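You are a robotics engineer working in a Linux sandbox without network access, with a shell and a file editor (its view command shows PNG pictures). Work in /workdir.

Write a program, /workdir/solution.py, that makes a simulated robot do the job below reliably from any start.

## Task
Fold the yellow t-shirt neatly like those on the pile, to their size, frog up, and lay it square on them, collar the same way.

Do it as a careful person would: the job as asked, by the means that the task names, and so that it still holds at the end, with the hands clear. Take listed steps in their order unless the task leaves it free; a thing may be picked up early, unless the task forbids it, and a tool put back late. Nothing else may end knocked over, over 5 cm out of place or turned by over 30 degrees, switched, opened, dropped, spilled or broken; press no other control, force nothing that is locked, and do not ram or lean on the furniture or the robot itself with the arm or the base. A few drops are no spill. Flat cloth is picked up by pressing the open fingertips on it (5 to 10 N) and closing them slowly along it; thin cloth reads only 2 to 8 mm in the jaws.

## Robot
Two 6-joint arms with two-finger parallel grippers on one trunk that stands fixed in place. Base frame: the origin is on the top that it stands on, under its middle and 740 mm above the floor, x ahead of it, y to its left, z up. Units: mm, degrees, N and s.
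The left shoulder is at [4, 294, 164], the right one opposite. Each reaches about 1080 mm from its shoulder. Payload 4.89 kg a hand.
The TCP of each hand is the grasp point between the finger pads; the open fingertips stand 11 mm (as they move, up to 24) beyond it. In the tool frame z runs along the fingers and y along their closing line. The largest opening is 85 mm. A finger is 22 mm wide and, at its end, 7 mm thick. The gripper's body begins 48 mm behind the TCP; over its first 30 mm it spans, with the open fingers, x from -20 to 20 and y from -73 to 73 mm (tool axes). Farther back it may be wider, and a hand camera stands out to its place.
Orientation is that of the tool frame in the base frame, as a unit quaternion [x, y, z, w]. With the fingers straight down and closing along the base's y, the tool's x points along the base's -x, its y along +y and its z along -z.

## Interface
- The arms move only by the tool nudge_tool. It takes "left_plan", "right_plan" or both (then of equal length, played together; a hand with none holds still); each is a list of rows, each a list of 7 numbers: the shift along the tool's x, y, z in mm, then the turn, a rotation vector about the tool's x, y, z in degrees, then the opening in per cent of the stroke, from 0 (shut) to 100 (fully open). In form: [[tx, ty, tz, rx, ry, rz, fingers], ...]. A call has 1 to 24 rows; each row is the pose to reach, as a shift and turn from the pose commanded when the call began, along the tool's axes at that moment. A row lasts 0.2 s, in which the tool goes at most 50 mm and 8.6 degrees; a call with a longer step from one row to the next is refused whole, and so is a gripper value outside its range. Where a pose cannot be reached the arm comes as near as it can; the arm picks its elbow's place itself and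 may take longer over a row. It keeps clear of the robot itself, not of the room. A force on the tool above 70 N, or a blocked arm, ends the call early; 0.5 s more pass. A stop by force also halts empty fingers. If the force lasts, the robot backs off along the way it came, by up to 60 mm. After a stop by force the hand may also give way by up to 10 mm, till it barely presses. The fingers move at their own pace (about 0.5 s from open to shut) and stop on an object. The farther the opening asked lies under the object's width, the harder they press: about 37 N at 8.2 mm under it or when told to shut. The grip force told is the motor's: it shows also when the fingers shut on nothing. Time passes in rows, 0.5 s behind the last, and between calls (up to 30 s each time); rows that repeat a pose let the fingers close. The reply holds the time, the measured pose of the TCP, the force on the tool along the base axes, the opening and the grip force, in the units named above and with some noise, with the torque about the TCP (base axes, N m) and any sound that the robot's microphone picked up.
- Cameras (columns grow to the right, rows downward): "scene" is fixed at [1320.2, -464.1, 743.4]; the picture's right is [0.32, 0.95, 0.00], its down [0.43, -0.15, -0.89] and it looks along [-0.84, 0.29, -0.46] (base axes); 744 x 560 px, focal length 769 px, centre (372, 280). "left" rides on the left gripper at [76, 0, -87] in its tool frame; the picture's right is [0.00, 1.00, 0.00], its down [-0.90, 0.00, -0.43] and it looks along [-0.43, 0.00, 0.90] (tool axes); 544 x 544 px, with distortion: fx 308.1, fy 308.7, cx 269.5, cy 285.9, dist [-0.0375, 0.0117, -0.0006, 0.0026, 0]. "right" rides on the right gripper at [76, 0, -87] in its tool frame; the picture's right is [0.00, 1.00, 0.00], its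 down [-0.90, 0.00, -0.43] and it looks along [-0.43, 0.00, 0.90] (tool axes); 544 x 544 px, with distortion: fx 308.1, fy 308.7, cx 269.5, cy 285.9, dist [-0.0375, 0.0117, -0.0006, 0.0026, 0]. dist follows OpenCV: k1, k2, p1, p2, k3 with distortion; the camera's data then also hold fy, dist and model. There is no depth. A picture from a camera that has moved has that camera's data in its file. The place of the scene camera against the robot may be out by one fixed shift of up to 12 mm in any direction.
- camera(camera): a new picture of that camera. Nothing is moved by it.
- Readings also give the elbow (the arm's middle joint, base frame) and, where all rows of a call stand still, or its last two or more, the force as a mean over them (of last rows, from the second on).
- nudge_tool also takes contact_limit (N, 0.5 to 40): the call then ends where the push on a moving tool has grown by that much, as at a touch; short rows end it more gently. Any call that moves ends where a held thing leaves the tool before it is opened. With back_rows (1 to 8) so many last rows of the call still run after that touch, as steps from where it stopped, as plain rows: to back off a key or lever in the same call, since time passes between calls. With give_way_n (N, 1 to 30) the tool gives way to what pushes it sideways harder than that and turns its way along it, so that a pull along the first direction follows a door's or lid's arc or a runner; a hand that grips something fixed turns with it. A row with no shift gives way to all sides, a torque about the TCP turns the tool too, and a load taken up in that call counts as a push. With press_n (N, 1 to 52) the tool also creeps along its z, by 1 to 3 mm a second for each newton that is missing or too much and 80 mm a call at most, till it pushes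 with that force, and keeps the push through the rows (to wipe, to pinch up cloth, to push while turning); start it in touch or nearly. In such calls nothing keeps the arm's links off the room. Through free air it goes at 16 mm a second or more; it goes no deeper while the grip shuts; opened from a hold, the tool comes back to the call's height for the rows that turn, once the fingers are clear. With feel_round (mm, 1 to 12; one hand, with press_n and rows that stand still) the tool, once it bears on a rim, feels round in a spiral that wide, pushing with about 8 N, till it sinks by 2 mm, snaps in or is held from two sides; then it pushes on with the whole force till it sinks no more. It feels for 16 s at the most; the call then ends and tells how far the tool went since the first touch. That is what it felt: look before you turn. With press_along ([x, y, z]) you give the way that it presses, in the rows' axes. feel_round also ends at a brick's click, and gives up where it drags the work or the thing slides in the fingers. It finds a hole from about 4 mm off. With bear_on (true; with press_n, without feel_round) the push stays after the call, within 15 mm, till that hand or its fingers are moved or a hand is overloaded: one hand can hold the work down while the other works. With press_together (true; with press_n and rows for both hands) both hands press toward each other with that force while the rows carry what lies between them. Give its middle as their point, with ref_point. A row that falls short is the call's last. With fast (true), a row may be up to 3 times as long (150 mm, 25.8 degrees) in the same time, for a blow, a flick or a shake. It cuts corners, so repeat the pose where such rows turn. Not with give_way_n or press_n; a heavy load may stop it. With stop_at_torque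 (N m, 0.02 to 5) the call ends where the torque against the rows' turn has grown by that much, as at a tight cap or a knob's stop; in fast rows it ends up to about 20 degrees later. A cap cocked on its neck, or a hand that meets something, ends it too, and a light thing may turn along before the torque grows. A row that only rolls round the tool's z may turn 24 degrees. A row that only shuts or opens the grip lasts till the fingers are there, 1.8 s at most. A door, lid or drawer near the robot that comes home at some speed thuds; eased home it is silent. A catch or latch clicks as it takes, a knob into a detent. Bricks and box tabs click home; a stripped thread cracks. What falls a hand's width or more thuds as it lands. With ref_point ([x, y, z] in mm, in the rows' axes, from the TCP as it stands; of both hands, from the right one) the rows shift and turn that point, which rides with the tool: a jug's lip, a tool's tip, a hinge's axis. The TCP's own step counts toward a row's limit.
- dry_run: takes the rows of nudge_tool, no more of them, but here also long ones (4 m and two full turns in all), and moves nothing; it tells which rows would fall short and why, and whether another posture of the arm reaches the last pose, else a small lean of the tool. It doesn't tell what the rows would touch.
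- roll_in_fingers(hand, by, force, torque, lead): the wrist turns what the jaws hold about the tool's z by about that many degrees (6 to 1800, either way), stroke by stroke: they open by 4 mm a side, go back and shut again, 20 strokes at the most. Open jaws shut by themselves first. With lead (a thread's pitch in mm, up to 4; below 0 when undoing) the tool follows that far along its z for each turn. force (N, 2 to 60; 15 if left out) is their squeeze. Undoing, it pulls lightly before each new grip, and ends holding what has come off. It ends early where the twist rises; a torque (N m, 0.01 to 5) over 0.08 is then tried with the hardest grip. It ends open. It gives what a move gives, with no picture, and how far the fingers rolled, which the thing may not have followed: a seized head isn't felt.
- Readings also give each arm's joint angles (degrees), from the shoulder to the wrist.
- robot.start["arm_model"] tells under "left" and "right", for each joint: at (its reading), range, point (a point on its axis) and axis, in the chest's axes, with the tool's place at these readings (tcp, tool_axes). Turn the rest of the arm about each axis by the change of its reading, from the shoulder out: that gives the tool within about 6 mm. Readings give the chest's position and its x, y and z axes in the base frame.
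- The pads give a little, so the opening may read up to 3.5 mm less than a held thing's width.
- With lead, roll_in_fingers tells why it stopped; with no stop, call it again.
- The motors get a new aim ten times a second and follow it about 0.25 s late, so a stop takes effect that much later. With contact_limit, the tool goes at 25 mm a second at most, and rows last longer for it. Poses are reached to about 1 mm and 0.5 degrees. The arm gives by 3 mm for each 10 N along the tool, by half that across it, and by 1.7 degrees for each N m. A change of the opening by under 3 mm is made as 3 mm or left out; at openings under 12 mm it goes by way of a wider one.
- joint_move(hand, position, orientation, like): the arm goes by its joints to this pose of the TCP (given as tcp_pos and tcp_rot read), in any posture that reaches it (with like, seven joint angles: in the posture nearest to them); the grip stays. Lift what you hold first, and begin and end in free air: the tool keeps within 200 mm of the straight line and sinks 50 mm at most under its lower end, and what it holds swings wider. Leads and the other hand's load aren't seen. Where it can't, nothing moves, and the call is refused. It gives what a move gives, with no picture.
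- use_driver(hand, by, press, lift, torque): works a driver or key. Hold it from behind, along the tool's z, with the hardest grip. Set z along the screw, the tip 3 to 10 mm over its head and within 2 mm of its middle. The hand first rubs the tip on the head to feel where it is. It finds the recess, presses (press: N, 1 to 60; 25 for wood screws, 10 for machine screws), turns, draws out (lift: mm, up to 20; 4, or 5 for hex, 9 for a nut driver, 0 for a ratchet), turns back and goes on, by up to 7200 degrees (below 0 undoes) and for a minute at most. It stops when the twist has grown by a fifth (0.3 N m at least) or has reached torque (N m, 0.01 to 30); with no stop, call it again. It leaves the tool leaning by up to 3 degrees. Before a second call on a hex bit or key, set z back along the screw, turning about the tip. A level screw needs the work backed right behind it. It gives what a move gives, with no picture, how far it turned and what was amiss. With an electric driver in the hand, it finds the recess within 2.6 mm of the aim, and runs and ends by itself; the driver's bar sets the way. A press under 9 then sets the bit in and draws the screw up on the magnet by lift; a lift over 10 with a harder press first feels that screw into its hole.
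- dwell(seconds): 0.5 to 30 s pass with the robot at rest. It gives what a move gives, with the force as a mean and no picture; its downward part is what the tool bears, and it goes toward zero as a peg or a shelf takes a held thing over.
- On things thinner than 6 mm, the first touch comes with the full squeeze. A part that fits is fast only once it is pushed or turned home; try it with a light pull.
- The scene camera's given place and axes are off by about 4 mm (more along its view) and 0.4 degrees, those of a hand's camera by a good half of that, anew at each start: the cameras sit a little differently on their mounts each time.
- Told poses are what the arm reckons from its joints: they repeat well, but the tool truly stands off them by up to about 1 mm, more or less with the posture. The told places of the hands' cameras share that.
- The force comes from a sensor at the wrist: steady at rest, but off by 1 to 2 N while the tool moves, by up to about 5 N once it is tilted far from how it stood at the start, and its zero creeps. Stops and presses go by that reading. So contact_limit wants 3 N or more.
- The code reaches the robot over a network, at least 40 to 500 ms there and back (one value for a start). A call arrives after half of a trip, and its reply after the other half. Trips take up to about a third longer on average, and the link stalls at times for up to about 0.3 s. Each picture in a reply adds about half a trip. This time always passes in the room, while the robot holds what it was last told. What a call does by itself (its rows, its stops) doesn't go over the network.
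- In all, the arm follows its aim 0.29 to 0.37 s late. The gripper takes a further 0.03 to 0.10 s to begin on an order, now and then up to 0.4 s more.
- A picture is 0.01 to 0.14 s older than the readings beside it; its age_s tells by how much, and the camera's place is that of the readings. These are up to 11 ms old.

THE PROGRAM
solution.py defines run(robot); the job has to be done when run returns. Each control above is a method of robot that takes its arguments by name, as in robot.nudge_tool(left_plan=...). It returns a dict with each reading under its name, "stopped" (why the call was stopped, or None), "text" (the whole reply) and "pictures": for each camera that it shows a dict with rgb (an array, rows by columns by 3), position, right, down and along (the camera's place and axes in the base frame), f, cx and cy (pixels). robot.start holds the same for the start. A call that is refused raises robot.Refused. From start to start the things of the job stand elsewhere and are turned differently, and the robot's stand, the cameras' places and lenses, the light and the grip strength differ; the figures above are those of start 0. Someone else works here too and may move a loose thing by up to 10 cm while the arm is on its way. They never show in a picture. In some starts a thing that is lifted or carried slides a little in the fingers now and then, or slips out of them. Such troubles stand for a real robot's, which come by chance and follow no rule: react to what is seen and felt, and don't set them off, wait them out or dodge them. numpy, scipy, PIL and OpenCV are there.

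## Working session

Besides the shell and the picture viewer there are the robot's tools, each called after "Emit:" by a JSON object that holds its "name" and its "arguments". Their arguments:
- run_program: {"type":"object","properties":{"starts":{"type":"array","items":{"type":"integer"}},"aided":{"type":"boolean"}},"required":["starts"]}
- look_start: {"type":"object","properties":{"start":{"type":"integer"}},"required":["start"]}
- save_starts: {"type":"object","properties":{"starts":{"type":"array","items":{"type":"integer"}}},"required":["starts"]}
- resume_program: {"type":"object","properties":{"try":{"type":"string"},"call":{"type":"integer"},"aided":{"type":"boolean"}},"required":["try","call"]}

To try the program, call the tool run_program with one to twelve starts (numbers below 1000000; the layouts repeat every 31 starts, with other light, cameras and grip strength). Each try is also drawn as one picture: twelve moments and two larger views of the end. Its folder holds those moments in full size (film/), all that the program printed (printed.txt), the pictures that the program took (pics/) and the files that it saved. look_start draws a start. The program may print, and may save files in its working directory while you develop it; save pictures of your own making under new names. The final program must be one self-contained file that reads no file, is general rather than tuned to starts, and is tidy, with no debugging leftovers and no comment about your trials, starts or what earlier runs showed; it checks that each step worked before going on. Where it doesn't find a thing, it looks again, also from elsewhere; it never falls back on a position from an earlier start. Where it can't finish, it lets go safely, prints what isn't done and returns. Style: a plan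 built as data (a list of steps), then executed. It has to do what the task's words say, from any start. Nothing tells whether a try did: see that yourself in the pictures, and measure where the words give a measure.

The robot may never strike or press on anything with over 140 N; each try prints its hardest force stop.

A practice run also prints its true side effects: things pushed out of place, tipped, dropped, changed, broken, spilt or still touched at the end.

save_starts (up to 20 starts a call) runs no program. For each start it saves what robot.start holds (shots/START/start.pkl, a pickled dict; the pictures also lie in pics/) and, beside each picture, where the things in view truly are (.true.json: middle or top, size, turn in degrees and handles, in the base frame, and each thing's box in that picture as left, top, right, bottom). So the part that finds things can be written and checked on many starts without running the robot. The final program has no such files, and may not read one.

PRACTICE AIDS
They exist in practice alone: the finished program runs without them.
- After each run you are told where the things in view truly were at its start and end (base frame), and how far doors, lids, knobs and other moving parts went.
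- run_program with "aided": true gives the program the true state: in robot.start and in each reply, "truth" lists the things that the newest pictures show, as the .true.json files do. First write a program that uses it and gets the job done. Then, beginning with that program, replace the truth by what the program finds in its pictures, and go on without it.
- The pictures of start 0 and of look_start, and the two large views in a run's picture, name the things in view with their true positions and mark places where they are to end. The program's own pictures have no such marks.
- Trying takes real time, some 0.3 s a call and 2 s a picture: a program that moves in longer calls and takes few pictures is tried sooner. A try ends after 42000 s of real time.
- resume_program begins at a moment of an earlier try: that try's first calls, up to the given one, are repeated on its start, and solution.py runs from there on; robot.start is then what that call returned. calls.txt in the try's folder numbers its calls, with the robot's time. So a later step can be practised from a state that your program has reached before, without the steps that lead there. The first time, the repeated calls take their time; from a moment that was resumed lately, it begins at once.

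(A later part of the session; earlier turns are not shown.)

```bash
cd /workdir; cat dev/plan.py; cat dev/main.py; cat dev/devwrap.py; cat dev/seq.py; cat dev/brief.py; python3 dev/brief.py 'runs/022*'
```

```text
# ---------------------------------------------------------------- the plan

@dataclass
class Step:
    """Something to do, how to see that it is done, how often to try, and whether the shirt still lies fit for another try.

    A step that is only done at need is left out when the last look shows it done already."""
    name: str
    act: Callable
    done: Callable
    tries: int = 1
    fit_to_retry: Callable = lambda job: True
    at_need: bool = False


PLAN = [
    Step("find the pile", Job.survey, Job.knows_pile, 2),
    Step("spread the shirt face down", Job.spread, Job.lies_flat, 30, lambda job: job.misses < 7),
    Step("fold in the first side", partial(Job.fold_side, sign=1), partial(Job.sides_folded, signs=[1]), 3, Job.in_place),
    Step("fold in the second side", partial(Job.fold_side, sign=-1), partial(Job.sides_folded, signs=[1, -1]), 3, Job.in_place),
    Step("fold the hem up to the shoulders", Job.fold_half, Job.halved, 3, Job.in_place),
    Step("turn the shirt over onto the pile", Job.lay_on_pile, Job.on_pile, 3, lambda job: not job.laid and job.halved()),
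    Step("smooth and square it on the pile", Job.smooth, Job.lies_neat, 5, Job.worth_stroking, at_need=True),
]
START_OVER_AT = 1
LAST_START, TIME_LIMIT = 520.0, 750.0       # seconds


def carry_out(job, step):
    """Tries a step until a fresh look shows it done."""
    if step.at_need and step.done(job):
        return True
    for _ in range(step.tries):
        note("STEP", step.name)
        try:
            step.act(job)
            job.look()
        except Setback as setback:
            note("setback", setback)
            job.let_go()
            job.look()
        if step.done(job):
            return True
        if job.arms.time() > TIME_LIMIT or not step.fit_to_retry(job):
            break
    return False


def execute(job):
    """Goes through the plan, and spreads the shirt anew if a fold turns out badly; returns the steps that are not done."""
    index = 0
    try:
        while index < len(PLAN):
            if carry_out(job, PLAN[index]):
                index += 1
            elif index > START_OVER_AT and job.arms.time() < LAST_START:
                index = START_OVER_AT
            else:
                break
    except Setback as setback:
        print("Stopped: %s." % setback)
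        job.let_go()
    return PLAN[index:]


def run(robot):
    left = execute(Job(robot))
    print("Not done: %s." % "; ".join(step.name for step in left) if left else "The shirt lies folded on the pile.")
class Enough(Exception): pass
LAST_START=440.
PLAN.append(Step("DEV SUCCESS", lambda j: None, lambda j: False))
_carry=carry_out
def carry_out(job,step):
    if step.name.startswith('DEV'):
        note('SUCCESS',job.arms.time()); print('success',round(job.arms.time())); return False
    r=_carry(job,step)
    if not r: note('FAILED',step.name,job.arms.time()); print('failed',step.name,round(job.arms.time()))
    return r
def limited(act):
    def f(job):
        if job.arms.time()>470: raise Enough
        act(job)
    return f
for st in PLAN[:-2]: st.act=limited(st.act)
def run(robot):
    note('wall',time.time())
    try: execute(Job(Logged(robot)))
    except Enough: pass
    note('wall',time.time())


import time, json
np.set_printoptions(precision=1, suppress=True, linewidth=200)
def note(*a):
    with open('log.txt','a') as f: print(*a,file=f)
class Logged:
    def __init__(s,robot): s.r=robot; s.start=robot.start; s.Refused=robot.Refused; s.n=0; s.t=robot.start.get('t',0)
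    def nudge_tool(s,**kw):
        t0=time.time(); s.n+=1
        try: o=s.r.nudge_tool(**kw)
        except s.Refused as e: note(f'#{s.n} REFUSED',e,time.time()-t0); raise
        hs=[h for h in HANDS if h+'_plan' in kw]
        note(f"#{s.n} t={o['t']:.1f} (+{o['t']-s.t:.1f}) real={time.time()-t0:.0f} rows={len(kw[hs[0]+'_plan'])}",{k:v for k,v in kw.items() if not k.endswith('plan')} or '',o['stopped'] or '',*re.findall('.*out of reach.*',o['text']))
        s.t=o['t']
        for h in hs:
            ax=Rotation.from_quat(o[h+'_tcp_rot']).as_matrix(); y,l=yaw_and_lean(ax)
            note(f"      {h} tip {np.array(o[h+'_tcp_pos'])+TIP*ax[:,2]} yaw {y:.0f} lean {l} F {o[h+'_force']} w {o[h+'_gripper_width']} gf {o[h+'_finger_force']}")
        return o
    def dwell(s,**kw):
        s.n+=1; note(f'#{s.n} dwell'); return s.r.dwell(**kw)
    def camera(s,**kw):
        s.n+=1; o=s.r.camera(**kw)
        tr=[x for x in o.get('truth',[]) or [] if x['name']=='yellow t-shirt']
        note(f"#{s.n} pic {kw['camera']}",json.dumps({k:v for k,v in tr[0].items() if k in('own_corners','lies_open','neck','top_z','centre','corners')}|{'pile':[x['centre'][:2]+[x['yaw']] for x in o['truth'] if x['name'].startswith('folded')]}) if tr else '')
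        return o
# seq.py cols runs[:from[:to]]... : ortho views of the shirt camera at every look, with the move that followed
import sys,re; sys.path.insert(0,'/workdir/dev')
from ld import *
import numpy as np, cv2
def looks(d):
    out=[]
    for g in sorted(glob.glob(d+'/pics/*.png')):
        if 'scene' in g or '/000_' in g: continue
        c=json.load(open(g[:-4]+'.json'))
        if c['position'][2]>580: out.append(g)
    return out
def marks(d):
    m={}; n=0
    for l in open(d+'/log.txt'):
        r=re.match(r'#(\d+) pic',l)
        if r: n=int(r[1]); m[n]=dict(t='',g=[])
        elif not n: continue
        elif l.startswith('MOVE'): m[n]['t']+=' '+l[5:].strip()
        elif l.startswith('STEP') and 'spread' not in l: m[n]['t']+=' '+l[5:].strip().replace('fold ','').replace('in the ','')[:14]
        elif l.startswith('face up True'): m[n]['t']+=' FLIP'
        elif l.startswith('setback'): m[n]['t']+=' !'
        elif l.startswith('take'): m[n]['g']+=[(float(a),float(b),float(c)) for a,b,c in re.findall(r'array\(\[ *(-?[\d.]+) *, *(-?[\d.]+) *\]\), (-?\d+)',l)]
    ks=sorted(m); P=allpics(d); out={}
    for i,(k,g) in enumerate(zip(ks,P)): out[g]=m[k]
    L=looks(d); last=None
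    for g in P:
        if g in L: last=g
        elif last and g in out: out[last]=dict(t=out[last]['t']+out[g]['t'],g=out[last]['g']+out[g]['g'])
    return out
def allpics(d): return [g for g in sorted(glob.glob(d+'/pics/*.png')) if '/000_' not in g]
if __name__=='__main__':
    cols=int(sys.argv[1]); ims=[];lab=[]
    for d in sys.argv[2:]:
        d,*r=d.split(':'); L=looks(d); M=marks(d)
        if r: L=L[int(r[0]):int(r[1]) if len(r)>1 else None]
        for g in L:
            c=load(g); y0=-460 if c['position'][1]<0 else -300
            im=ortho(c,x0=70,x1=690,y0=y0,y1=y0+760,s=2)[:,:,::-1].copy(); k=M.get(g,dict(t='',g=[]))
            for x,y,yaw in k['g']:
                h=19.5*np.array([-np.sin(np.radians(yaw)),np.cos(np.radians(yaw))]); P=lambda q:(int((q[1]-y0)/2),int((q[0]-70)/2))
                cv2.line(im,P([x,y]-h),P([x,y]+h),(255,0,0),2)
            ims.append(im); lab.append(d.split('start')[1]+'/'+os.path.basename(g)[:3]+k['t'])
        while len(ims)%cols: ims.append(np.zeros_like(ims[0])); lab.append('')
    montage(ims,'/workdir/view/a.png',cols,min(380,1960//cols),lab)
import sys,re,glob
for d in sorted(g for p in sys.argv[1:] for g in glob.glob(p)):
    t=0; out=[]; walls=[]
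    for l in open(d+'/log.txt'):
        m=re.match(r'#\d+ t=([\d.]+)',l)
        if m: t=float(m[1])
        if l.startswith('wall'): walls.append(float(l.split()[1]))
        if l.startswith('MOVE'): out.append(l[5:].strip())
        elif l.startswith('STEP') and 'spread' not in l and 'find' not in l: out.append('[%s@%.0f]'%({'first':'S1','second':'S2','hem':'H','over':'T','smooth':'sm'}[re.search('first|second|hem|over|smooth',l)[0]],t))
        elif l.startswith('setback'): out.append('!('+l[8:].strip()[:34]+')')
        elif l.startswith('no collar'): out.append('nocollar')
        elif l.startswith(('SUCCESS','FAILED')): out.append(l.split()[0]+'@%.0f\n    '%t)
    print(d[5:],'%.1fh'%((walls[-1]-walls[0])/3600) if walls else '','\n    ',' '.join(out))
022_start156 4.6h 
     one ends turn shoulders hem nocollar hem shoulders hem [S1@216] [S2@235] [H@254] [T@277] !(a pinch missed some of the layers) [T@302] [sm@338] SUCCESS@351
     one ends sleeves sleeves hem [S1@496]
022_start157 4.5h 
     one ends turn shoulders hem [S1@123] [S2@143] [H@163] FAILED@188
     one one ends sleeves sleeves hem [S1@329] [S2@348] [H@368] FAILED@394
     one one ends sleeves
022_start158 4.7h 
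     one ends hem [S1@84] [S2@105] [H@127] [T@151] [sm@184] [sm@199] [sm@212] FAILED@224
     one one !(a pinch came up empty) one one one one ends hem shoulders ends
022_start160 4.6h 
     one ends sleeves hem hem shoulders hem hem [S1@203] [S2@223] [H@241] [T@263] [sm@291] SUCCESS@302
     one ends hem ends sleeves hem shoulders
022_start162 4.2h 
     one ends hem hem shoulders hem hem shoulders ends one ends hem ends sleeves hem hem [S1@421] [S2@442] [S2@461] [H@480]
022_start164 4.6h 
     one ends sleeves hem [S1@104] [S2@123] [S2@144] [H@162] [T@184] SUCCESS@214
     one ends hem shoulders hem shoulders hem hem shoulders one
022_start170 4.5h 
     one ends turn shoulders hem [S1@127] [S2@148] [H@172] [T@194] SUCCESS@223
     one ends hem shoulders hem shoulders hem shoulders hem one
022_start172 4.5h 
     one ends sleeves hem [S1@101] [S2@120] [H@139] [T@163] [sm@192] SUCCESS@204
     one ends sleeves sleeves hem [S1@338] [S2@357] [H@379] [T@405] [sm@435] SUCCESS@446
    
022_start176 4.6h 
     one ends sleeves hem hem shoulders hem [S1@182] [S2@201] [H@222] [T@247] [sm@279] SUCCESS@292
     one ends sleeves sleeves one ends sleeves
022_start181 3.8h 
     one ends sleeves hem [S1@112] [S2@133] !(a pinch came up empty) [S2@150] [S2@171] !(the arms have no room for a move) FAILED@176
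     one ends sleeves hem !(the arms have no room for a move) hem !(the arms have no room for a move) hem !(the arms have no room for a move) hem !(the arms have no room for a move) hem !(the arms have no room for a move) hem !(the arms have no room for a move) one ends sleeves
022_start183 4.6h 
     one ends sleeves hem [S1@106] [S2@125] [H@144] [T@167] [sm@194] SUCCESS@206
     one one ends hem ends sleeves hem [S1@379] [S2@398] [H@418] [T@440] FAILED@470
    
022_start185 4.5h 
     one ends turn shoulders hem [S1@129] [S2@149] [H@168] [T@193] [sm@230] SUCCESS@252
     one ends hem shoulders hem [S1@379] [S2@398] [H@417] [T@442] [sm@480] SUCCESS@504
    
```

```bash
cd /workdir; python3 dev/seq.py 6 runs/022_start181; grep -n -i "force\|stop" runs/022_start164/log.txt | head; grep -n "t=" runs/022_start164/log.txt | grep -v "rows=[0-9]* *$" | grep -v "press_n" | head -20
```

```text
319:#107 t=254.4 (+1.8) real=85 rows=6 {'contact_limit': 3.5} stopped in row 6 (left hand): the force on the tool changed by as much as was asked; the commanded pose now lies on the row's line, as far along as the tool got
354:#118 t=280.5 (+2.1) real=85 rows=7 {'contact_limit': 3.5} stopped in row 7 (right hand): the force on the tool changed by as much as was asked; the commanded pose now lies on the row's line, as far along as the tool got
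509:#166 t=406.9 (+2.0) real=146 rows=4  stopped in row 4 (right hand): the force on the tool passed its limit at 70 N (the readings are from after the stop); the commanded pose is now the measured one
8:pile Box(middle=array([461.5, 190.6]), angle=178.08206409721274, length=214.0, width=182.0) edge 641.0 Space(side={'left': 550.0, 'right': 620.0}, front=2000.0)
59:#21 t=42.2 (+1.9) real=207 rows=6 {'contact_limit': 3.5} 
94:#32 t=69.2 (+2.0) real=74 rows=6 {'contact_limit': 3.5} 
316:#106 t=252.6 (+2.2) real=88 rows=7 {'contact_limit': 3.5} 
319:#107 t=254.4 (+1.8) real=85 rows=6 {'contact_limit': 3.5} stopped in row 6 (left hand): the force on the tool changed by as much as was asked; the commanded pose now lies on the row's line, as far along as the tool got
354:#118 t=280.5 (+2.1) real=85 rows=7 {'contact_limit': 3.5} stopped in row 7 (right hand): the force on the tool changed by as much as was asked; the commanded pose now lies on the row's line, as far along as the tool got
418:#138 t=331.2 (+1.5) real=91 rows=3 {'contact_limit': 3.5} 
482:#158 t=385.4 (+1.4) real=51 rows=3 {'contact_limit': 3.5} 
509:#166 t=406.9 (+2.0) real=146 rows=4  stopped in row 4 (right hand): the force on the tool passed its limit at 70 N (the readings are from after the stop); the commanded pose is now the measured one
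518:#169 t=414.1 (+1.1) real=44 rows=2 {'contact_limit': 3.5} 
```

View /workdir/view/a.png

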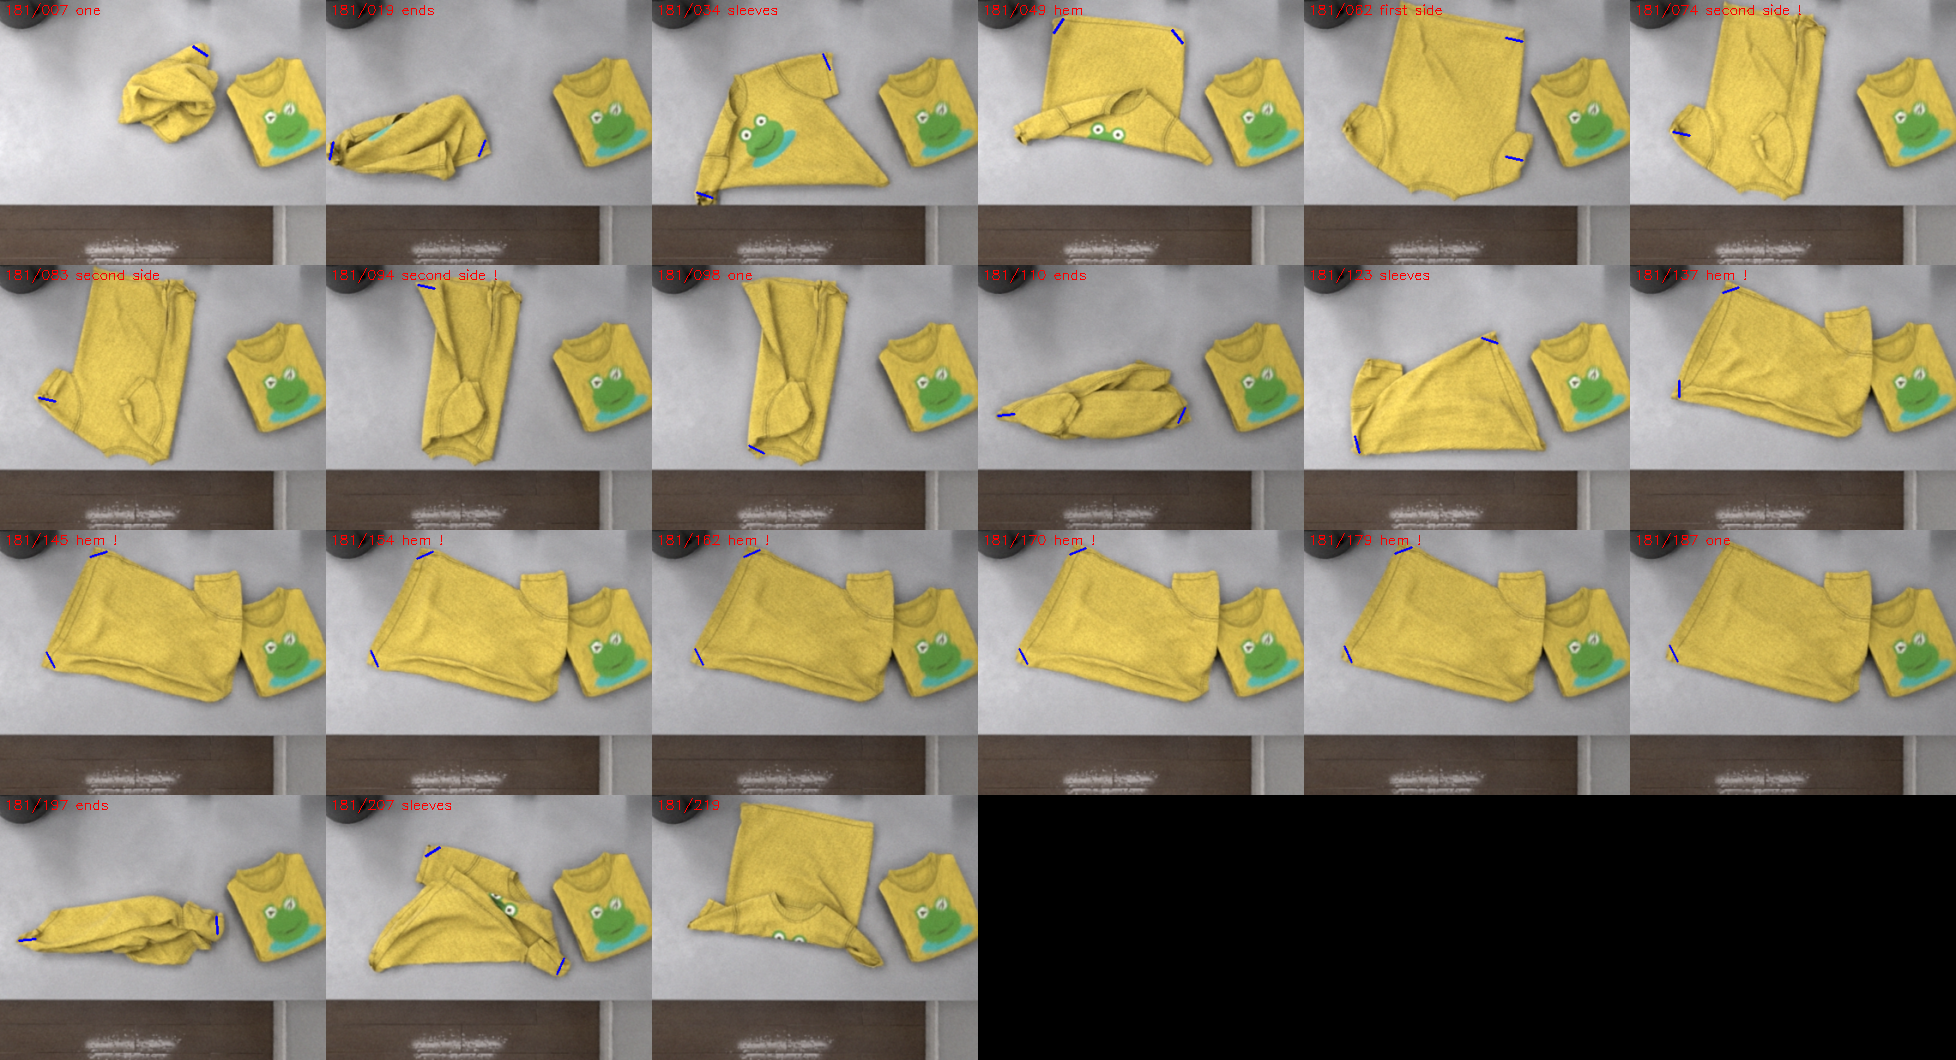

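```bash
cd /workdir; sed -n 490,525p runs/022_start164/log.txt | cut -c1-260; echo ------; grep -n "STEP fold in the first" runs/022_start181/log.txt; sed -n 130,235p runs/022_start181/log.txt | cut -c1-250
```

```text
      left tip [231.5   1.9  80.4] yaw -53 lean [-0.1 -0.2] F [-0.1, -0.1, 0.1] w 25.5 gf 0.0
      right tip [ 187.6 -246.1   84. ] yaw 2 lean [8.8 8.9] F [0.5, -0.6, -1.2] w 25.8 gf 0.0
#161 t=395.3 (+3.3) real=14 rows=12  
      left tip [491.1 269.7 398. ] yaw 0 lean [12.1 -0.1] F [-0.8, -0.4, 0.0] w 84.7 gf 0.1
      right tip [ 490.4 -148.2  544.3] yaw 0 lean [11.6  0. ] F [-1.3, 0.0, -1.0] w 85.3 gf 0.1
#162 pic left {"centre": [433.0, -150.0, 5.0], "corners": [[186.0, -263.0, 2.0], [561.0, -339.0, 6.0], [612.0, -24.0, 2.0], [225.0, 15.0, 3.0]], "top_z": 27.0, "own_corners": [[186.0, -263.0, 2.0], [225.0, -12.0, 11.0], [515.0, -29.0, 1.0], [492.0, -316.0, 1.0
#163 pic right {"centre": [433.0, -150.0, 5.0], "corners": [[186.0, -263.0, 2.0], [561.0, -339.0, 6.0], [612.0, -24.0, 2.0], [225.0, 15.0, 3.0]], "top_z": 27.0, "own_corners": [[186.0, -263.0, 2.0], [225.0, -12.0, 11.0], [515.0, -29.0, 1.0], [492.0, -316.0, 1.
flat? Box(middle=array([ 432.6, -156.2]), angle=np.float64(-7.5711117253585805), length=np.float64(433.30442451891383), width=np.float64(298.0470052825368)) off 5.2 sleeves -186.1817000200321 190.8416966312621
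STEP spread the shirt face down
body Box(middle=array([ 432.6, -156.2]), angle=np.float64(-7.5711117253585805), length=np.float64(433.30442451891383), width=np.float64(298.0470052825368)) off 5 hem (array([230.,  10.]), array([ 190., -260.])) ends (array([ 190., -260.]), array([628., -52.]))
MOVE hem
place [ 425. -160.] -10.0
take 1 strain 0 {'left': (array([249.7,  -4.7]), -78), 'right': (array([ 211.3, -249. ]), 27)}
#164 t=402.7 (+7.4) real=34 rows=14  
      left tip [250.4  -4.1   7.1] yaw -78 lean [-0.3 -0. ] F [-0.3, 0.0, 1.2] w 32.0 gf 0.0
      right tip [ 212.2 -251.2    8.1] yaw 28 lean [8.7 4.5] F [-1.0, 0.5, -0.2] w 32.3 gf 0.0
#165 t=404.9 (+2.2) real=120 rows=4 {'press_n': 7.0} 
      left tip [250.7  -6.2   4.9] yaw -78 lean [ 0.3 -0.1] F [-0.3, 1.1, 6.4] w 8.8 gf 2.5
      right tip [ 214.5 -249.9    3.4] yaw 28 lean [8.3 4.4] F [-15.3, -3.9, 70.4] w 11.6 gf 1.2
#166 t=406.9 (+2.0) real=146 rows=4  stopped in row 4 (right hand): the force on the tool passed its limit at 70 N (the readings are from after the stop); the commanded pose is now the measured one
      left tip [250.5  -5.3   5.4] yaw -78 lean [-0.2  0.3] F [0.1, -0.6, 2.2] w 3.1 gf 39.8
      right tip [ 213.1 -249.9    4.5] yaw 28 lean [8.2 4.1] F [0.1, 0.7, 1.1] w 3.7 gf 40.0
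#167 t=410.6 (+3.7) real=216 rows=9  
      left tip [415.  -39.2 308.1] yaw -79 lean [-0.1 -0.1] F [0.2, -0.1, -0.1] w 3.1 gf 40.6
      right tip [ 375.6 -273.6  307.8] yaw 27 lean [0.1 0.1] F [-0.5, 0.3, -0.6] w 3.7 gf 39.8
#168 t=413.0 (+2.4) real=97 rows=8  
      left tip [698.7 -87.5 453.7] yaw -79 lean [-17.8   9. ] F [-0.2, 0.3, -0.3] w 3.1 gf 39.6
      right tip [ 657.3 -321.   449.4] yaw 26 lean [-0.1 -0. ] F [-0.7, -0.2, -1.0] w 3.7 gf 39.5
#169 t=414.1 (+1.1) real=44 rows=2 {'contact_limit': 3.5} 
      left tip [700.4 -80.1 454.5] yaw -79 lean [-17.8   9. ] F [-0.4, -0.5, -0.1] w 3.1 gf 39.9
      right tip [ 655.4 -330.4  449.7] yaw 26 lean [-0.1 -0. ] F [-0.5, 1.1, -0.6] w 3.7 gf 40.1
span 237.93054184481292 gained 12.405469286315423
#170 t=417.9 (+3.8) real=137 rows=10  
      left tip [396.2 -26.6 141.6] yaw -79 lean [-0.1 -0.1] F [0.3, -0.5, -0.2] w 3.1 gf 40.0
      right tip [ 352.9 -274.2  141.8] yaw 26 lean [-0.1 -0. ] F [0.3, 0.2, -0.7] w 3.7 gf 39.3
#171 t=420.7 (+2.8) real=94 rows=9  
------
141:STEP fold in the first side
      left tip [252.8  17.8 100.9] yaw -58 lean [-0.1 -0.1] F [0.6, -0.9, -0.1] w 3.1 gf 42.9
      right tip [ 205.1 -246.2  100.5] yaw -131 lean [0.  0.3] F [1.0, -0.1, -0.3] w 2.9 gf 17.2
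#44 t=107.2 (+2.6) real=85 rows=9  
      left tip [129.   39.7  83.6] yaw -58 lean [8.9 0.1] F [-0.3, -0.1, -0.7] w 25.9 gf 0.1
      right tip [  81.3 -224.1   88.8] yaw -132 lean [26.9  8.8] F [-0.4, -1.4, -0.9] w 25.9 gf 0.0
#45 t=111.7 (+4.5) real=16 rows=18  
      left tip [400.5 270.3 397.6] yaw 0 lean [11.8  0.1] F [-1.5, 0.3, 0.1] w 85.2 gf 0.0
      right tip [ 491.1 -149.3  543.7] yaw 0 lean [11.8 -0.2] F [-0.2, -0.2, -0.8] w 85.2 gf 0.1
#46 pic left {"centre": [321.0, -133.0, 5.0], "corners": [[71.0, -241.0, 10.0], [371.0, -381.0, 2.0], [491.0, 23.0, 9.0], [140.0, 46.0, 3.0]], "top_z": 28.0, "own_corners": [[75.0, -236.0, 2.0], [149.0, 45.0, 2.0], [433.0, 12.0, 1.0], [369.0, -371.0,
#47 pic right {"centre": [321.0, -133.0, 5.0], "corners": [[71.0, -241.0, 10.0], [371.0, -381.0, 2.0], [491.0, 23.0, 9.0], [140.0, 46.0, 3.0]], "top_z": 28.0, "own_corners": [[75.0, -236.0, 2.0], [149.0, 45.0, 2.0], [433.0, 12.0, 1.0], [369.0, -371.0
flat? Box(middle=array([ 318.9, -126.8]), angle=np.float64(-11.787459946493469), length=np.float64(427.02486050924347), width=np.float64(309.08188769939306)) off 4.0 sleeves -236.58796670572323 205.74720516187497
STEP fold in the first side
take 1 strain 0 {'right': (array([162.5,  29.6]), -11), 'left': (array([441.2,  29.5]), -11)}
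#48 t=117.1 (+5.4) real=41 rows=15  
      left tip [440.9  29.    7.1] yaw -10 lean [0.9 4.9] F [0.3, -0.3, -0.1] w 31.9 gf 0.0
      right tip [163.   29.3   6.6] yaw -10 lean [1.1 4.8] F [-0.3, -0.4, -0.1] w 31.7 gf 0.0
#49 t=119.4 (+2.3) real=142 rows=4 {'press_n': 7.0} 
      left tip [442.9  27.9   2.9] yaw -10 lean [0.9 5. ] F [-1.8, 0.3, 8.1] w 11.3 gf 1.0
      right tip [165.1  28.3   2. ] yaw -10 lean [0.8 4.9] F [-1.7, -1.2, 11.1] w 10.1 gf 3.1
#50 t=121.7 (+2.3) real=167 rows=4  
      left tip [442.1  27.6   2.9] yaw -10 lean [0.9 5. ] F [1.1, -1.0, 7.4] w 3.6 gf 42.2
      right tip [164.   28.3   2.4] yaw -10 lean [0.7 4.9] F [1.0, -1.6, 10.2] w 3.6 gf 14.5
#51 t=124.4 (+2.7) real=165 rows=9  
      left tip [ 413.6 -112.2   10.4] yaw -10 lean [-10.7 -38.8] F [0.7, -0.8, -1.5] w 3.6 gf 43.0
      right tip [150.1 -30.7   8. ] yaw -10 lean [ -1.5 -21. ] F [1.4, -0.4, 1.4] w 3.1 gf 13.2
#52 t=126.8 (+2.4) real=85 rows=8  
      left tip [424.5 -59.8  74.9] yaw -10 lean [ -6.2 -34.1] F [0.5, -1.1, -1.8] w 25.7 gf 0.1
      right tip [154.  -18.2  72.9] yaw -11 lean [  2.6 -25.1] F [1.4, -0.7, -0.1] w 25.9 gf 0.1
#53 t=129.3 (+2.5) real=59 rows=8  
      left tip [ 406.8 -155.2   90.2] yaw -10 lean [ -6.2 -34.1] F [0.6, -0.7, -2.6] w 25.7 gf 0.0
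      right tip [142.9 -72.3  84.4] yaw -11 lean [  2.4 -16. ] F [1.0, -0.8, -0.8] w 25.9 gf 0.0
#54 t=133.2 (+3.9) real=24 rows=13  
      left tip [399.  270.  397.7] yaw 0 lean [11.9  0. ] F [-0.9, -0.1, -0.2] w 85.2 gf 0.1
      right tip [ 490.8 -149.5  544.3] yaw 0 lean [12.  -0.1] F [-0.1, -0.9, -0.2] w 84.7 gf 0.0
#55 pic left {"centre": [316.0, -157.0, 5.0], "corners": [[75.0, -245.0, 11.0], [384.0, -370.0, 11.0], [521.0, -68.0, 10.0], [133.0, -10.0, 2.0]], "top_z": 28.0, "own_corners": [[77.0, -243.0, 2.0], [115.0, -57.0, 20.0], [395.0, -170.0, 22.0], [372.0
#56 pic right {"centre": [316.0, -157.0, 5.0], "corners": [[75.0, -245.0, 11.0], [384.0, -370.0, 11.0], [521.0, -68.0, 10.0], [133.0, -10.0, 2.0]], "top_z": 28.0, "own_corners": [[77.0, -243.0, 2.0], [115.0, -57.0, 20.0], [395.0, -170.0, 22.0], [372.
profile [1] [-10.  -7.  -6.  -6.  -5.  -3.  -1.   0.   1.   2.   2.   2.   3.   3.   4.   4.   4.   5.   5.   4.]
STEP fold in the second side
take 2 strain 0 {'left': (array([ 383.2, -340.2]), -11)}
#57 t=139.5 (+6.3) real=35 rows=17  
      left tip [ 384.5 -340.2    9.3] yaw -10 lean [-10.8  -3.3] F [0.9, -0.7, -0.2] w 31.9 gf 0.1
      right tip [ 400.8 -420.1  270.7] yaw -0 lean [18. -9.] F [-0.2, -0.8, -1.0] w 84.7 gf 0.0
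#58 t=141.1 (+1.6) real=59 rows=4 {'press_n': 7.0} 
      left tip [ 387.7 -340.5    5.3] yaw -11 lean [-10.6  -2.9] F [-0.4, -0.9, 6.8] w 11.5 gf 0.4
#59 t=142.7 (+1.6) real=76 rows=4  
      left tip [ 386.6 -339.9    4.6] yaw -11 lean [-10.9  -2.9] F [2.8, -1.0, 6.6] w 0.0 gf 43.1
setback a pinch came up empty
#60 t=145.6 (+2.9) real=134 rows=10  
      left tip [ 385.8 -339.2  159.1] yaw -10 lean [-9.2 18. ] F [1.2, -0.3, -0.1] w 49.9 gf 0.0
      right tip [ 401.3 -420.   263. ] yaw 0 lean [18.1 -0.2] F [-0.4, -0.9, -0.8] w 84.7 gf 0.0
#61 t=149.5 (+3.9) real=14 rows=15  
      left tip [400.  269.5 397.6] yaw 0 lean [11.7  0.5] F [-0.7, -0.1, 0.4] w 84.7 gf 0.1
      right tip [ 490.7 -150.   543. ] yaw 0 lean [11.9  0.4] F [0.1, -0.9, -0.4] w 84.7 gf 0.2
#62 pic left {"centre": [315.0, -160.0, 5.0], "corners": [[73.0, -246.0, 11.0], [383.0, -384.0, 3.0], [521.0, -73.0, 10.0], [133.0, -10.0, 2.0]], "top_z": 27.0, "own_corners": [[77.0, -245.0, 2.0], [115.0, -57.0, 20.0], [394.0, -174.0, 22.0], [373.0,
#63 pic right {"centre": [315.0, -160.0, 5.0], "corners": [[73.0, -246.0, 11.0], [383.0, -384.0, 3.0], [521.0, -73.0, 10.0], [133.0, -10.0, 2.0]], "top_z": 27.0, "own_corners": [[77.0, -245.0, 2.0], [115.0, -57.0, 20.0], [394.0, -174.0, 22.0], [373.0
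profile [1, -1] [ -7.  -7.  -6.  -5.  -4.  -3.  -1.  -0.   0.   1.   1.   1.   1.   1.   1.   1.   1.   1.   0.  71.  69.  69.  69.  69.  70.  70.  72.  72.  73.  74.  75. 122. 137. 143. 150. 150. 126.  95.]
STEP fold in the second side
take 1 strain 0 {'left': (array([ 385.1, -350.7]), -11)}
#64 t=155.9 (+6.4) real=49 rows=18  
      left tip [ 385.4 -350.4   10.2] yaw -10 lean [-15.7  -2.3] F [1.5, -0.6, -0.6] w 31.9 gf 0.0
      right tip [ 399.6 -419.6  269.2] yaw 0 lean [ 8.9 -8.9] F [0.5, -0.8, -0.1] w 84.7 gf 0.0
#65 t=158.2 (+2.3) real=126 rows=4 {'press_n': 7.0} 
      left tip [ 389.2 -351.3    5.6] yaw -10 lean [-15.4  -2.1] F [0.1, -0.4, 7.4] w 9.1 gf 0.0
#66 t=159.8 (+1.6) real=109 rows=4  
      left tip [ 388.4 -351.     5.6] yaw -10 lean [-15.6  -1.8] F [2.6, -1.2, 6.4] w 1.9 gf 15.6
#67 t=162.8 (+3.0) real=211 rows=10  
      left tip [ 425.5 -127.    15.3] yaw -10 lean [10.6 48.2] F [-1.8, 0.9, 2.4] w 1.9 gf 14.2
      right tip [ 400.5 -420.2  260.5] yaw 0 lean [-0.2 -0.1] F [-0.1, -0.3, -0.1] w 84.7 gf 0.1
#68 t=165.4 (+2.6) real=112 rows=9  
      left tip [ 409.3 -220.7   82.2] yaw -10 lean [ 6.4 34. ] F [-1.1, 1.0, 1.8] w 25.9 gf 0.1
      right tip [ 400.4 -420.5  260.3] yaw -0 lean [-0.2 -0.1] F [0.2, -0.4, -0.2] w 84.7 gf 0.0
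#69 t=168.0 (+2.6) real=71 rows=9  
      left tip [435.2 -85.9  96.3] yaw -10 lean [ 6.3 34.3] F [-0.7, 0.9, 0.6] w 25.9 gf 0.0
      right tip [ 400.3 -419.8  259.3] yaw 0 lean [-0.2 -0.1] F [-0.2, -0.3, 0.0] w 84.7 gf 0.0
#70 t=171.1 (+3.1) real=11 rows=11  
      left tip [399.3 269.5 398. ] yaw 0 lean [11.8  0.1] F [-0.5, -0.2, -0.4] w 84.7 gf 0.1
      right tip [ 491.  -149.6  542.8] yaw 0 lean [11.6  0.4] F [-0.6, -0.5, 0.0] w 84.7 gf 0.1
#71 pic left {"centre": [322.0, -136.0, 8.0], "corners": [[112.0, -256.0, 10.0], [523.0, -222.0, 2.0], [524.0, -80.0, 10.0], [137.0, -10.0, 1.0]], "top_z": 31.0, "own_corners": [[117.0, -257.0, 2.0], [117.0, -55.0, 19.0], [394.0, -176.0, 17.0], [412.
#72 pic right {"centre": [322.0, -136.0, 8.0], "corners": [[112.0, -256.0, 10.0], [523.0, -222.0, 2.0], [524.0, -80.0, 10.0], [137.0, -10.0, 1.0]], "top_z": 31.0, "own_corners": [[117.0, -257.0, 2.0], [117.0, -55.0, 19.0], [394.0, -176.0, 17.0], [412
profile [1, -1] [-9. -7. -7. -7. -6. -5. -4. -5. -4. -4. -4. -4. -4. -4. -5. -4. -4. -4. -5. -6. 41. 72. 69. 53. 39. 26. 14.  6.  6.  5.  4.  3.  2.  1.  0. -0. -1. -3. -5. -6.]
STEP fold in the second side
take 2 strain 31 {'right': (array([ 120.8, -226.1]), 169)}
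setback the arms have no room for a move
#73 t=175.5 (+4.4) real=11 rows=4  
      left tip [399.7 270.4 397.9] yaw -0 lean [ 9.3 -0. ] F [-0.6, 0.0, -0.4] w 84.7 gf 0.1
      right tip [ 490.7 -150.   542.3] yaw 0 lean [9.2 0.1] F [-0.1, -0.4, -1.3] w 84.7 gf 0.0
#74 t=176.5 (+1.0) real=3 rows=1  
      left tip [399.5 269.5 397.8] yaw 0 lean [11.9 -0.1] F [-1.4, 0.1, 0.0] w 84.7 gf 0.1
      right tip [ 491.4 -149.7  543.3] yaw 0 lean [11.8  0. ] F [-0.2, -1.1, -0.1] w 84.7 gf 0.0
#75 pic left {"centre": [322.0, -136.0, 8.0], "corners": [[112.0, -256.0, 10.0], [523.0, -222.0, 2.0], [524.0, -80.0, 10.0], [137.0, -10.0, 1.0]], "top_z": 31.0, "own_corners": [[117.0, -257.0, 2.0], [117.0, -55.0, 19.0], [394.0, -176.0, 17.0], [412.
#76 pic right {"centre": [322.0, -136.0, 8.0], "corners": [[112.0, -256.0, 10.0], [523.0, -222.0, 2.0], [524.0, -80.0, 10.0], [137.0, -10.0, 1.0]], "top_z": 31.0, "own_corners": [[117.0, -257.0, 2.0], [117.0, -55.0, 19.0], [394.0, -176.0, 17.0], [412
profile [1, -1] [-9. -7. -7. -7. -6. -5. -4. -4. -4. -4. -4. -4. -4. -4. -4. -4. -4. -4. -5. -6. 40. 72. 69. 53. 39. 26. 14.  6.  6.  4.  4.  3.  2.  1.  0. -0. -1. -3. -5. -6.]
FAILED fold in the second side 176.5
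STEP spread the shirt face down
MOVE one
place [ 400. -230.] -85.0
take 1 strain 0 {'right': (array([ 502.1, -215.9]), -27)}
#77 t=181.1 (+4.6) real=29 rows=13  
      left tip [400.  420.2 269.3] yaw 0 lean [-9.2 -9.1] F [1.4, -1.1, -0.8] w 84.7 gf 0.0
      right tip [ 502.6 -216.1   10.2] yaw -27 lean [0.  0.1] F [0.1, 0.1, -0.1] w 31.9 gf 0.0
#78 t=182.7 (+1.6) real=73 rows=4 {'press_n': 7.0} 
      right tip [ 504.1 -217.4    3.2] yaw -27 lean [0.2 0.2] F [-1.0, -0.3, 3.1] w 11.3 gf 0.2
#79 t=184.3 (+1.6) real=78 rows=4  
      right tip [ 503.  -217.1    3.2] yaw -27 lean [0.1 0.2] F [-0.3, -0.8, 2.9] w 2.9 gf 9.7
#80 t=187.8 (+3.5) real=211 rows=12  
      left tip [400.5 420.7 269.8] yaw -0 lean [-9.3 -9.1] F [1.3, -0.4, -0.9] w 84.7 gf 0.1
```

```bash
cd /workdir; cat dev/t.py; cat dev/fake.py; cat dev/why.py; cat dev/smoke.py
```

```text
import sys; sys.path.insert(0,'/workdir/dev')
from fake import *
from why import why
np.set_printoptions(precision=0,suppress=True,linewidth=250)
S=src("core.py","vision.py","handle.py","job.py")
out=[]; V_='-v' in sys.argv; args=[a for a in sys.argv[1:] if a.isdigit()]
S.note=lambda *a: out.append(' '.join(map(str,a)))
def play(self,plan,**o):
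    rows,room,c=plan
    if room<0: out.append('ROOM %.0f %s %s'%(room,o,{h:r[-1,:4] for h,r in rows.items()})+(why(S,rows,self.space) if V_ else ''))
    if '-l' in sys.argv: out.append('\n   '+' '.join(f'{h[0]}{r[-1]}' for h,r in rows.items()))
    e=self.send(rows,**o)
    if e: out.append('STOP '+e)
S.Arms.play=play
oa=S.assign
def assign(*a):
    r=oa(*a); out.append('r%.0f'%r[0])
    if r[0]<0 and V_:
        out.append(why(S,S.choose_leans(S.refine(r[2])[0],a[3])[0],a[3]))
    return r
S.assign=assign
opl=S.pinch_lean
def pl(*a):
    r=opl(*a)
    if r>10: out.append('L%.0f'%r)
    return r
S.pinch_lean=pl
orf=S.Job.reach_for
def rf(*a):
    r=orf(*a)
    if len(r[0])==1: out.append('near' if r[0][0]==a[0].near else 'FAR')
    return r
S.Job.reach_for=rf
class V: pass
for n,(p,sh,edge) in layouts().items():
    if p is None or (args and str(n) not in args): continue
    out.clear(); f=Fake(n); j=S.Job(f); t0=time.time()
    j.arms.move({h:[S.eye_over((400,240*S.SIDE[h]),560)] for h in S.HANDS})
    j.pile=S.Box(np.array(p[:2],float),p[2],214,182); j.side=np.sign(p[1]); j.edge=edge; j.arms.space.side[j.near]+=70
    if j.side<0: j.arms.space.front=788
    def park(name): j.arms.travel({h:[w] for h,w in j.parking().items()}); out.append('| '+name)
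    pf=j.place_for; last=[]
    def place(*a):
        r=pf(*a); last[:]=r[0],S.heading(r[1]); return r
    j.place_for=place
    full=lambda b: S.paint(S.shirt_points(b,np.r_[S.SHIRT,S.SHIRT[::-1]*[1,-1]]))
    def T(f,*a):
        try: f(*a)
        except S.Setback as e: out.append('SETBACK '+str(e))
    park('one'); j.shirt=S.paint(np.array(sh['corners'])[:,:2]); rim=S.outline(j.shirt)
    T(j.lay_by_one,j.single_grips())
    park('ends'); b=S.Box(last[0],last[1],0,0); j.shirt=S.paint(b.point(np.array([-195,-100,215,-100]),np.array([0,80,0,-80])))
    T(j.lay_by_ends,S.farthest_pair(j.shirt))
    def pose():
        a,b=[j.arms.pose[h].tip[:2] for h in S.HANDS]; return (a+b)/2,j.travel
    hem=lambda b:[b.point(-b.length/2,151),b.point(-b.length/2,-151)]
    short=lambda b:S.paint(b.point(np.array([-165,100,135,175,175,135,100,-165]),np.array([151,151,230,230,-230,-230,-151,-151])))
    b=S.Box(last[0],last[1],330,302); up=(n%2==1)!=('-u' in sys.argv); late='-late' in sys.argv
    j.face_up=lambda:up
    if late: j.shirt=short(b)
    else:
        m=1 if '-m' in sys.argv else -1
        j.shirt=S.paint(b.point(np.array([175,175,-40,-45,-160,-150,-70,175]),m*np.array([235,-235,-70,-100,-90,30,150,235])))
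        park('sleeves'); T(j.lay_by_sleeves,S.sleeve_tips(j.shirt,j.travel)); m,t=pose(); up=False
        b=S.Box(m-t*(165+12),S.heading(t),330,302); j.shirt=short(b); out.append('->%.0f'%b.angle)
    for k in range(5):
        park('hem'); T(j.lay_by_hem,hem(b)); m,t=pose(); b=S.Box(m-t*228,S.heading(-t),428,302); j.shirt=full(b); out.append('->%.0f'%b.angle)
        if up:
            park('top'); T(j.lay_by_shoulders,b); m,t=pose(); up=False
            b=S.Box(m-t*(365-214),S.heading(t),428,302); j.shirt=full(b); out.append('->%.0f'%b.angle)
        elif abs(S.wrap(b.angle-j.folding_heading()))<45: break
    park('SIDES %s %.0f'%(b.middle,b.angle))
    j.body=b; j.shirt=full(b); T(j.fold_side,1); park(''); T(j.fold_side,-1); park('half')
    j.shirt=S.paint(S.Box(b.middle,b.angle,420,180).corners()); T(j.fold_half); park('pile')
    j.shirt=S.paint(S.Box(b.point(92.),b.angle,240,180).corners()); j.arms.width=lambda h:6.
    T(j.lay_on_pile); park('uncurl'); j.offsets=lambda:[-5.,0.,0.]; j.curled=lambda:True
    T(j.smooth); j.curled=lambda:False
    for o in ([-20.,0.,0.],[25.,0.,0.],[0.,5.,-20.]): park('drag'); j.offsets=lambda:o; T(j.smooth)
    park('off'); j.shirt=None; j.laid=True; del j.face_up; T(j.spread); park('')
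    print(n,np.array(p),edge,'t=%.0f'%(f.o['t']),' '.join(o for o in out if not o.startswith(('span','strip','packet','take','face','place','hem sides','MOVE','lags','stroke'))),flush=True)
import sys; sys.path.insert(0,'/workdir/dev')
from ld import *
import numpy as np, cv2
from scipy.spatial.transform import Rotation as Rot
class Refused(Exception): pass
class Fake:
    Refused=Refused
    def __init__(s,n):
        s.start=pickle.load(open(f'/workdir/shots/{n}/start.pkl','rb')); s.o=dict(s.start); s.o['t']=0.; s.o['stopped']=None; s.o['text']=''; s.trace=[]
    def nudge_tool(s,**kw):
        o=dict(s.o)
        for h in ('left','right'):
            if h+'_plan' not in kw: continue
            P=np.array(kw[h+'_plan']); assert 1<=len(P)<=24
            Q=np.r_[np.zeros((1,6)),P[:,:6]]
            d=np.linalg.norm(np.diff(Q[:,:3],axis=0),axis=1); R=Rot.from_rotvec(Q[:,3:],degrees=True); a=np.degrees((R[:-1].inv()*R[1:]).magnitude())
            if d.max()>50 or a.max()>8.6: raise Refused(f'step {d.max():.1f} {a.max():.1f}')
            R0=Rot.from_quat(o[h+'_tcp_rot'])
            o[h+'_tcp_pos']=list(np.array(o[h+'_tcp_pos'])+R0.apply(P[-1,:3])); o[h+'_tcp_rot']=list((R0*R[-1]).as_quat())
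            o[h+'_gripper_width']=max(3.,P[-1,6]*.85); n=len(P)
        o['t']+=0.2*n+0.7; s.o=o; return o
    def dwell(s,seconds): return s.o
    def camera(s,camera): return {'pictures':{camera:None}}
def layouts():
    L={}
    known={0:(307,285,214),1:(163,-189,1),21:(286,-324,-31),22:(323,-313,-31),24:(254,-268,8),6:(284,313,202)}
    for n in range(31):
        T=[t for g in glob.glob(f'/workdir/shots/{n}/pics/*.true.json') for t in json.load(open(g))['things']]
        p=[t for t in T if t['name'].startswith('folded')]; sh=[t for t in T if t['name']=='yellow t-shirt']
        p=(*p[0]['centre'][:2],p[0]['yaw']+90) if p else known.get(n)
        B=n in (1,2,12,15,16,17,21,22,24,29,30)
        edge=700 if B or n in(27,28) else 545 if n in(7,20,26) else 600 if n==5 else 643
        L[n]=(p,sh[0] if sh else None,edge)
    return L
if __name__=='__main__':
    for n,(p,s,e) in layouts().items(): print(n,p,s and s['centre'],e)
import numpy as np
NAMES='reach span radius roll front wallE wallT table mast self'.split()
def why(S,poses,er):
    B={};txt=[]
    for h,P in poses.items():
        o=[S.arm_balls(h,v[:3],v[3],v[5:],v[4],er) for v in P]
        B[h]=np.concatenate([x[0] for x in o]); R=np.concatenate([x[1] for x in o])
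        k,c=np.unravel_index(R.argmin(),R.shape); txt.append(f'{h[0]}:{NAMES[c]} {R.min():.0f} @{k}/{len(P)} {P[k].round()}')
    if len(B)==2:
        d=np.linalg.norm(B['left'][:,:,None]-B['right'][:,None],axis=-1)-S.RADII[:,None]-S.RADII-8
        k,a,b=np.unravel_index(d.argmin(),d.shape); txt.append(f'gap {d.min():.0f} balls {a},{b} @{k} {poses["left"][k].round()} {poses["right"][k].round()}')
    return '\n     '+'\n     '.join(txt)+'\n'
import sys; sys.path.insert(0,'/workdir/dev')
from fake import *
np.set_printoptions(precision=1,suppress=True,linewidth=250)
os.chdir('/tmp'); 
if os.path.exists('log.txt'): os.remove('log.txt')
run=sys.argv[1]; files=sys.argv[2:] or ["core.py","vision.py","handle.py","job.py","plan.py","devwrap.py","main.py"]
S=src(*files)
seq=[g for g in sorted(glob.glob(f'/workdir/runs/{run}/pics/*.png')) if not os.path.basename(g).startswith('000')]
seq+=seq[-2:]*30
f=Fake(int(run.split('start')[1])%31)
def camera(camera):
    g=seq.pop(0); print('PIC',camera,g); assert camera in g
    return {'pictures':{camera:load(g)}}
f.camera=camera
S.Arms.width=lambda s,h:max(6.,float(s.reading[h+'_gripper_width']))
t=time.process_time(); S.run(f); print('cpu',time.process_time()-t)
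```

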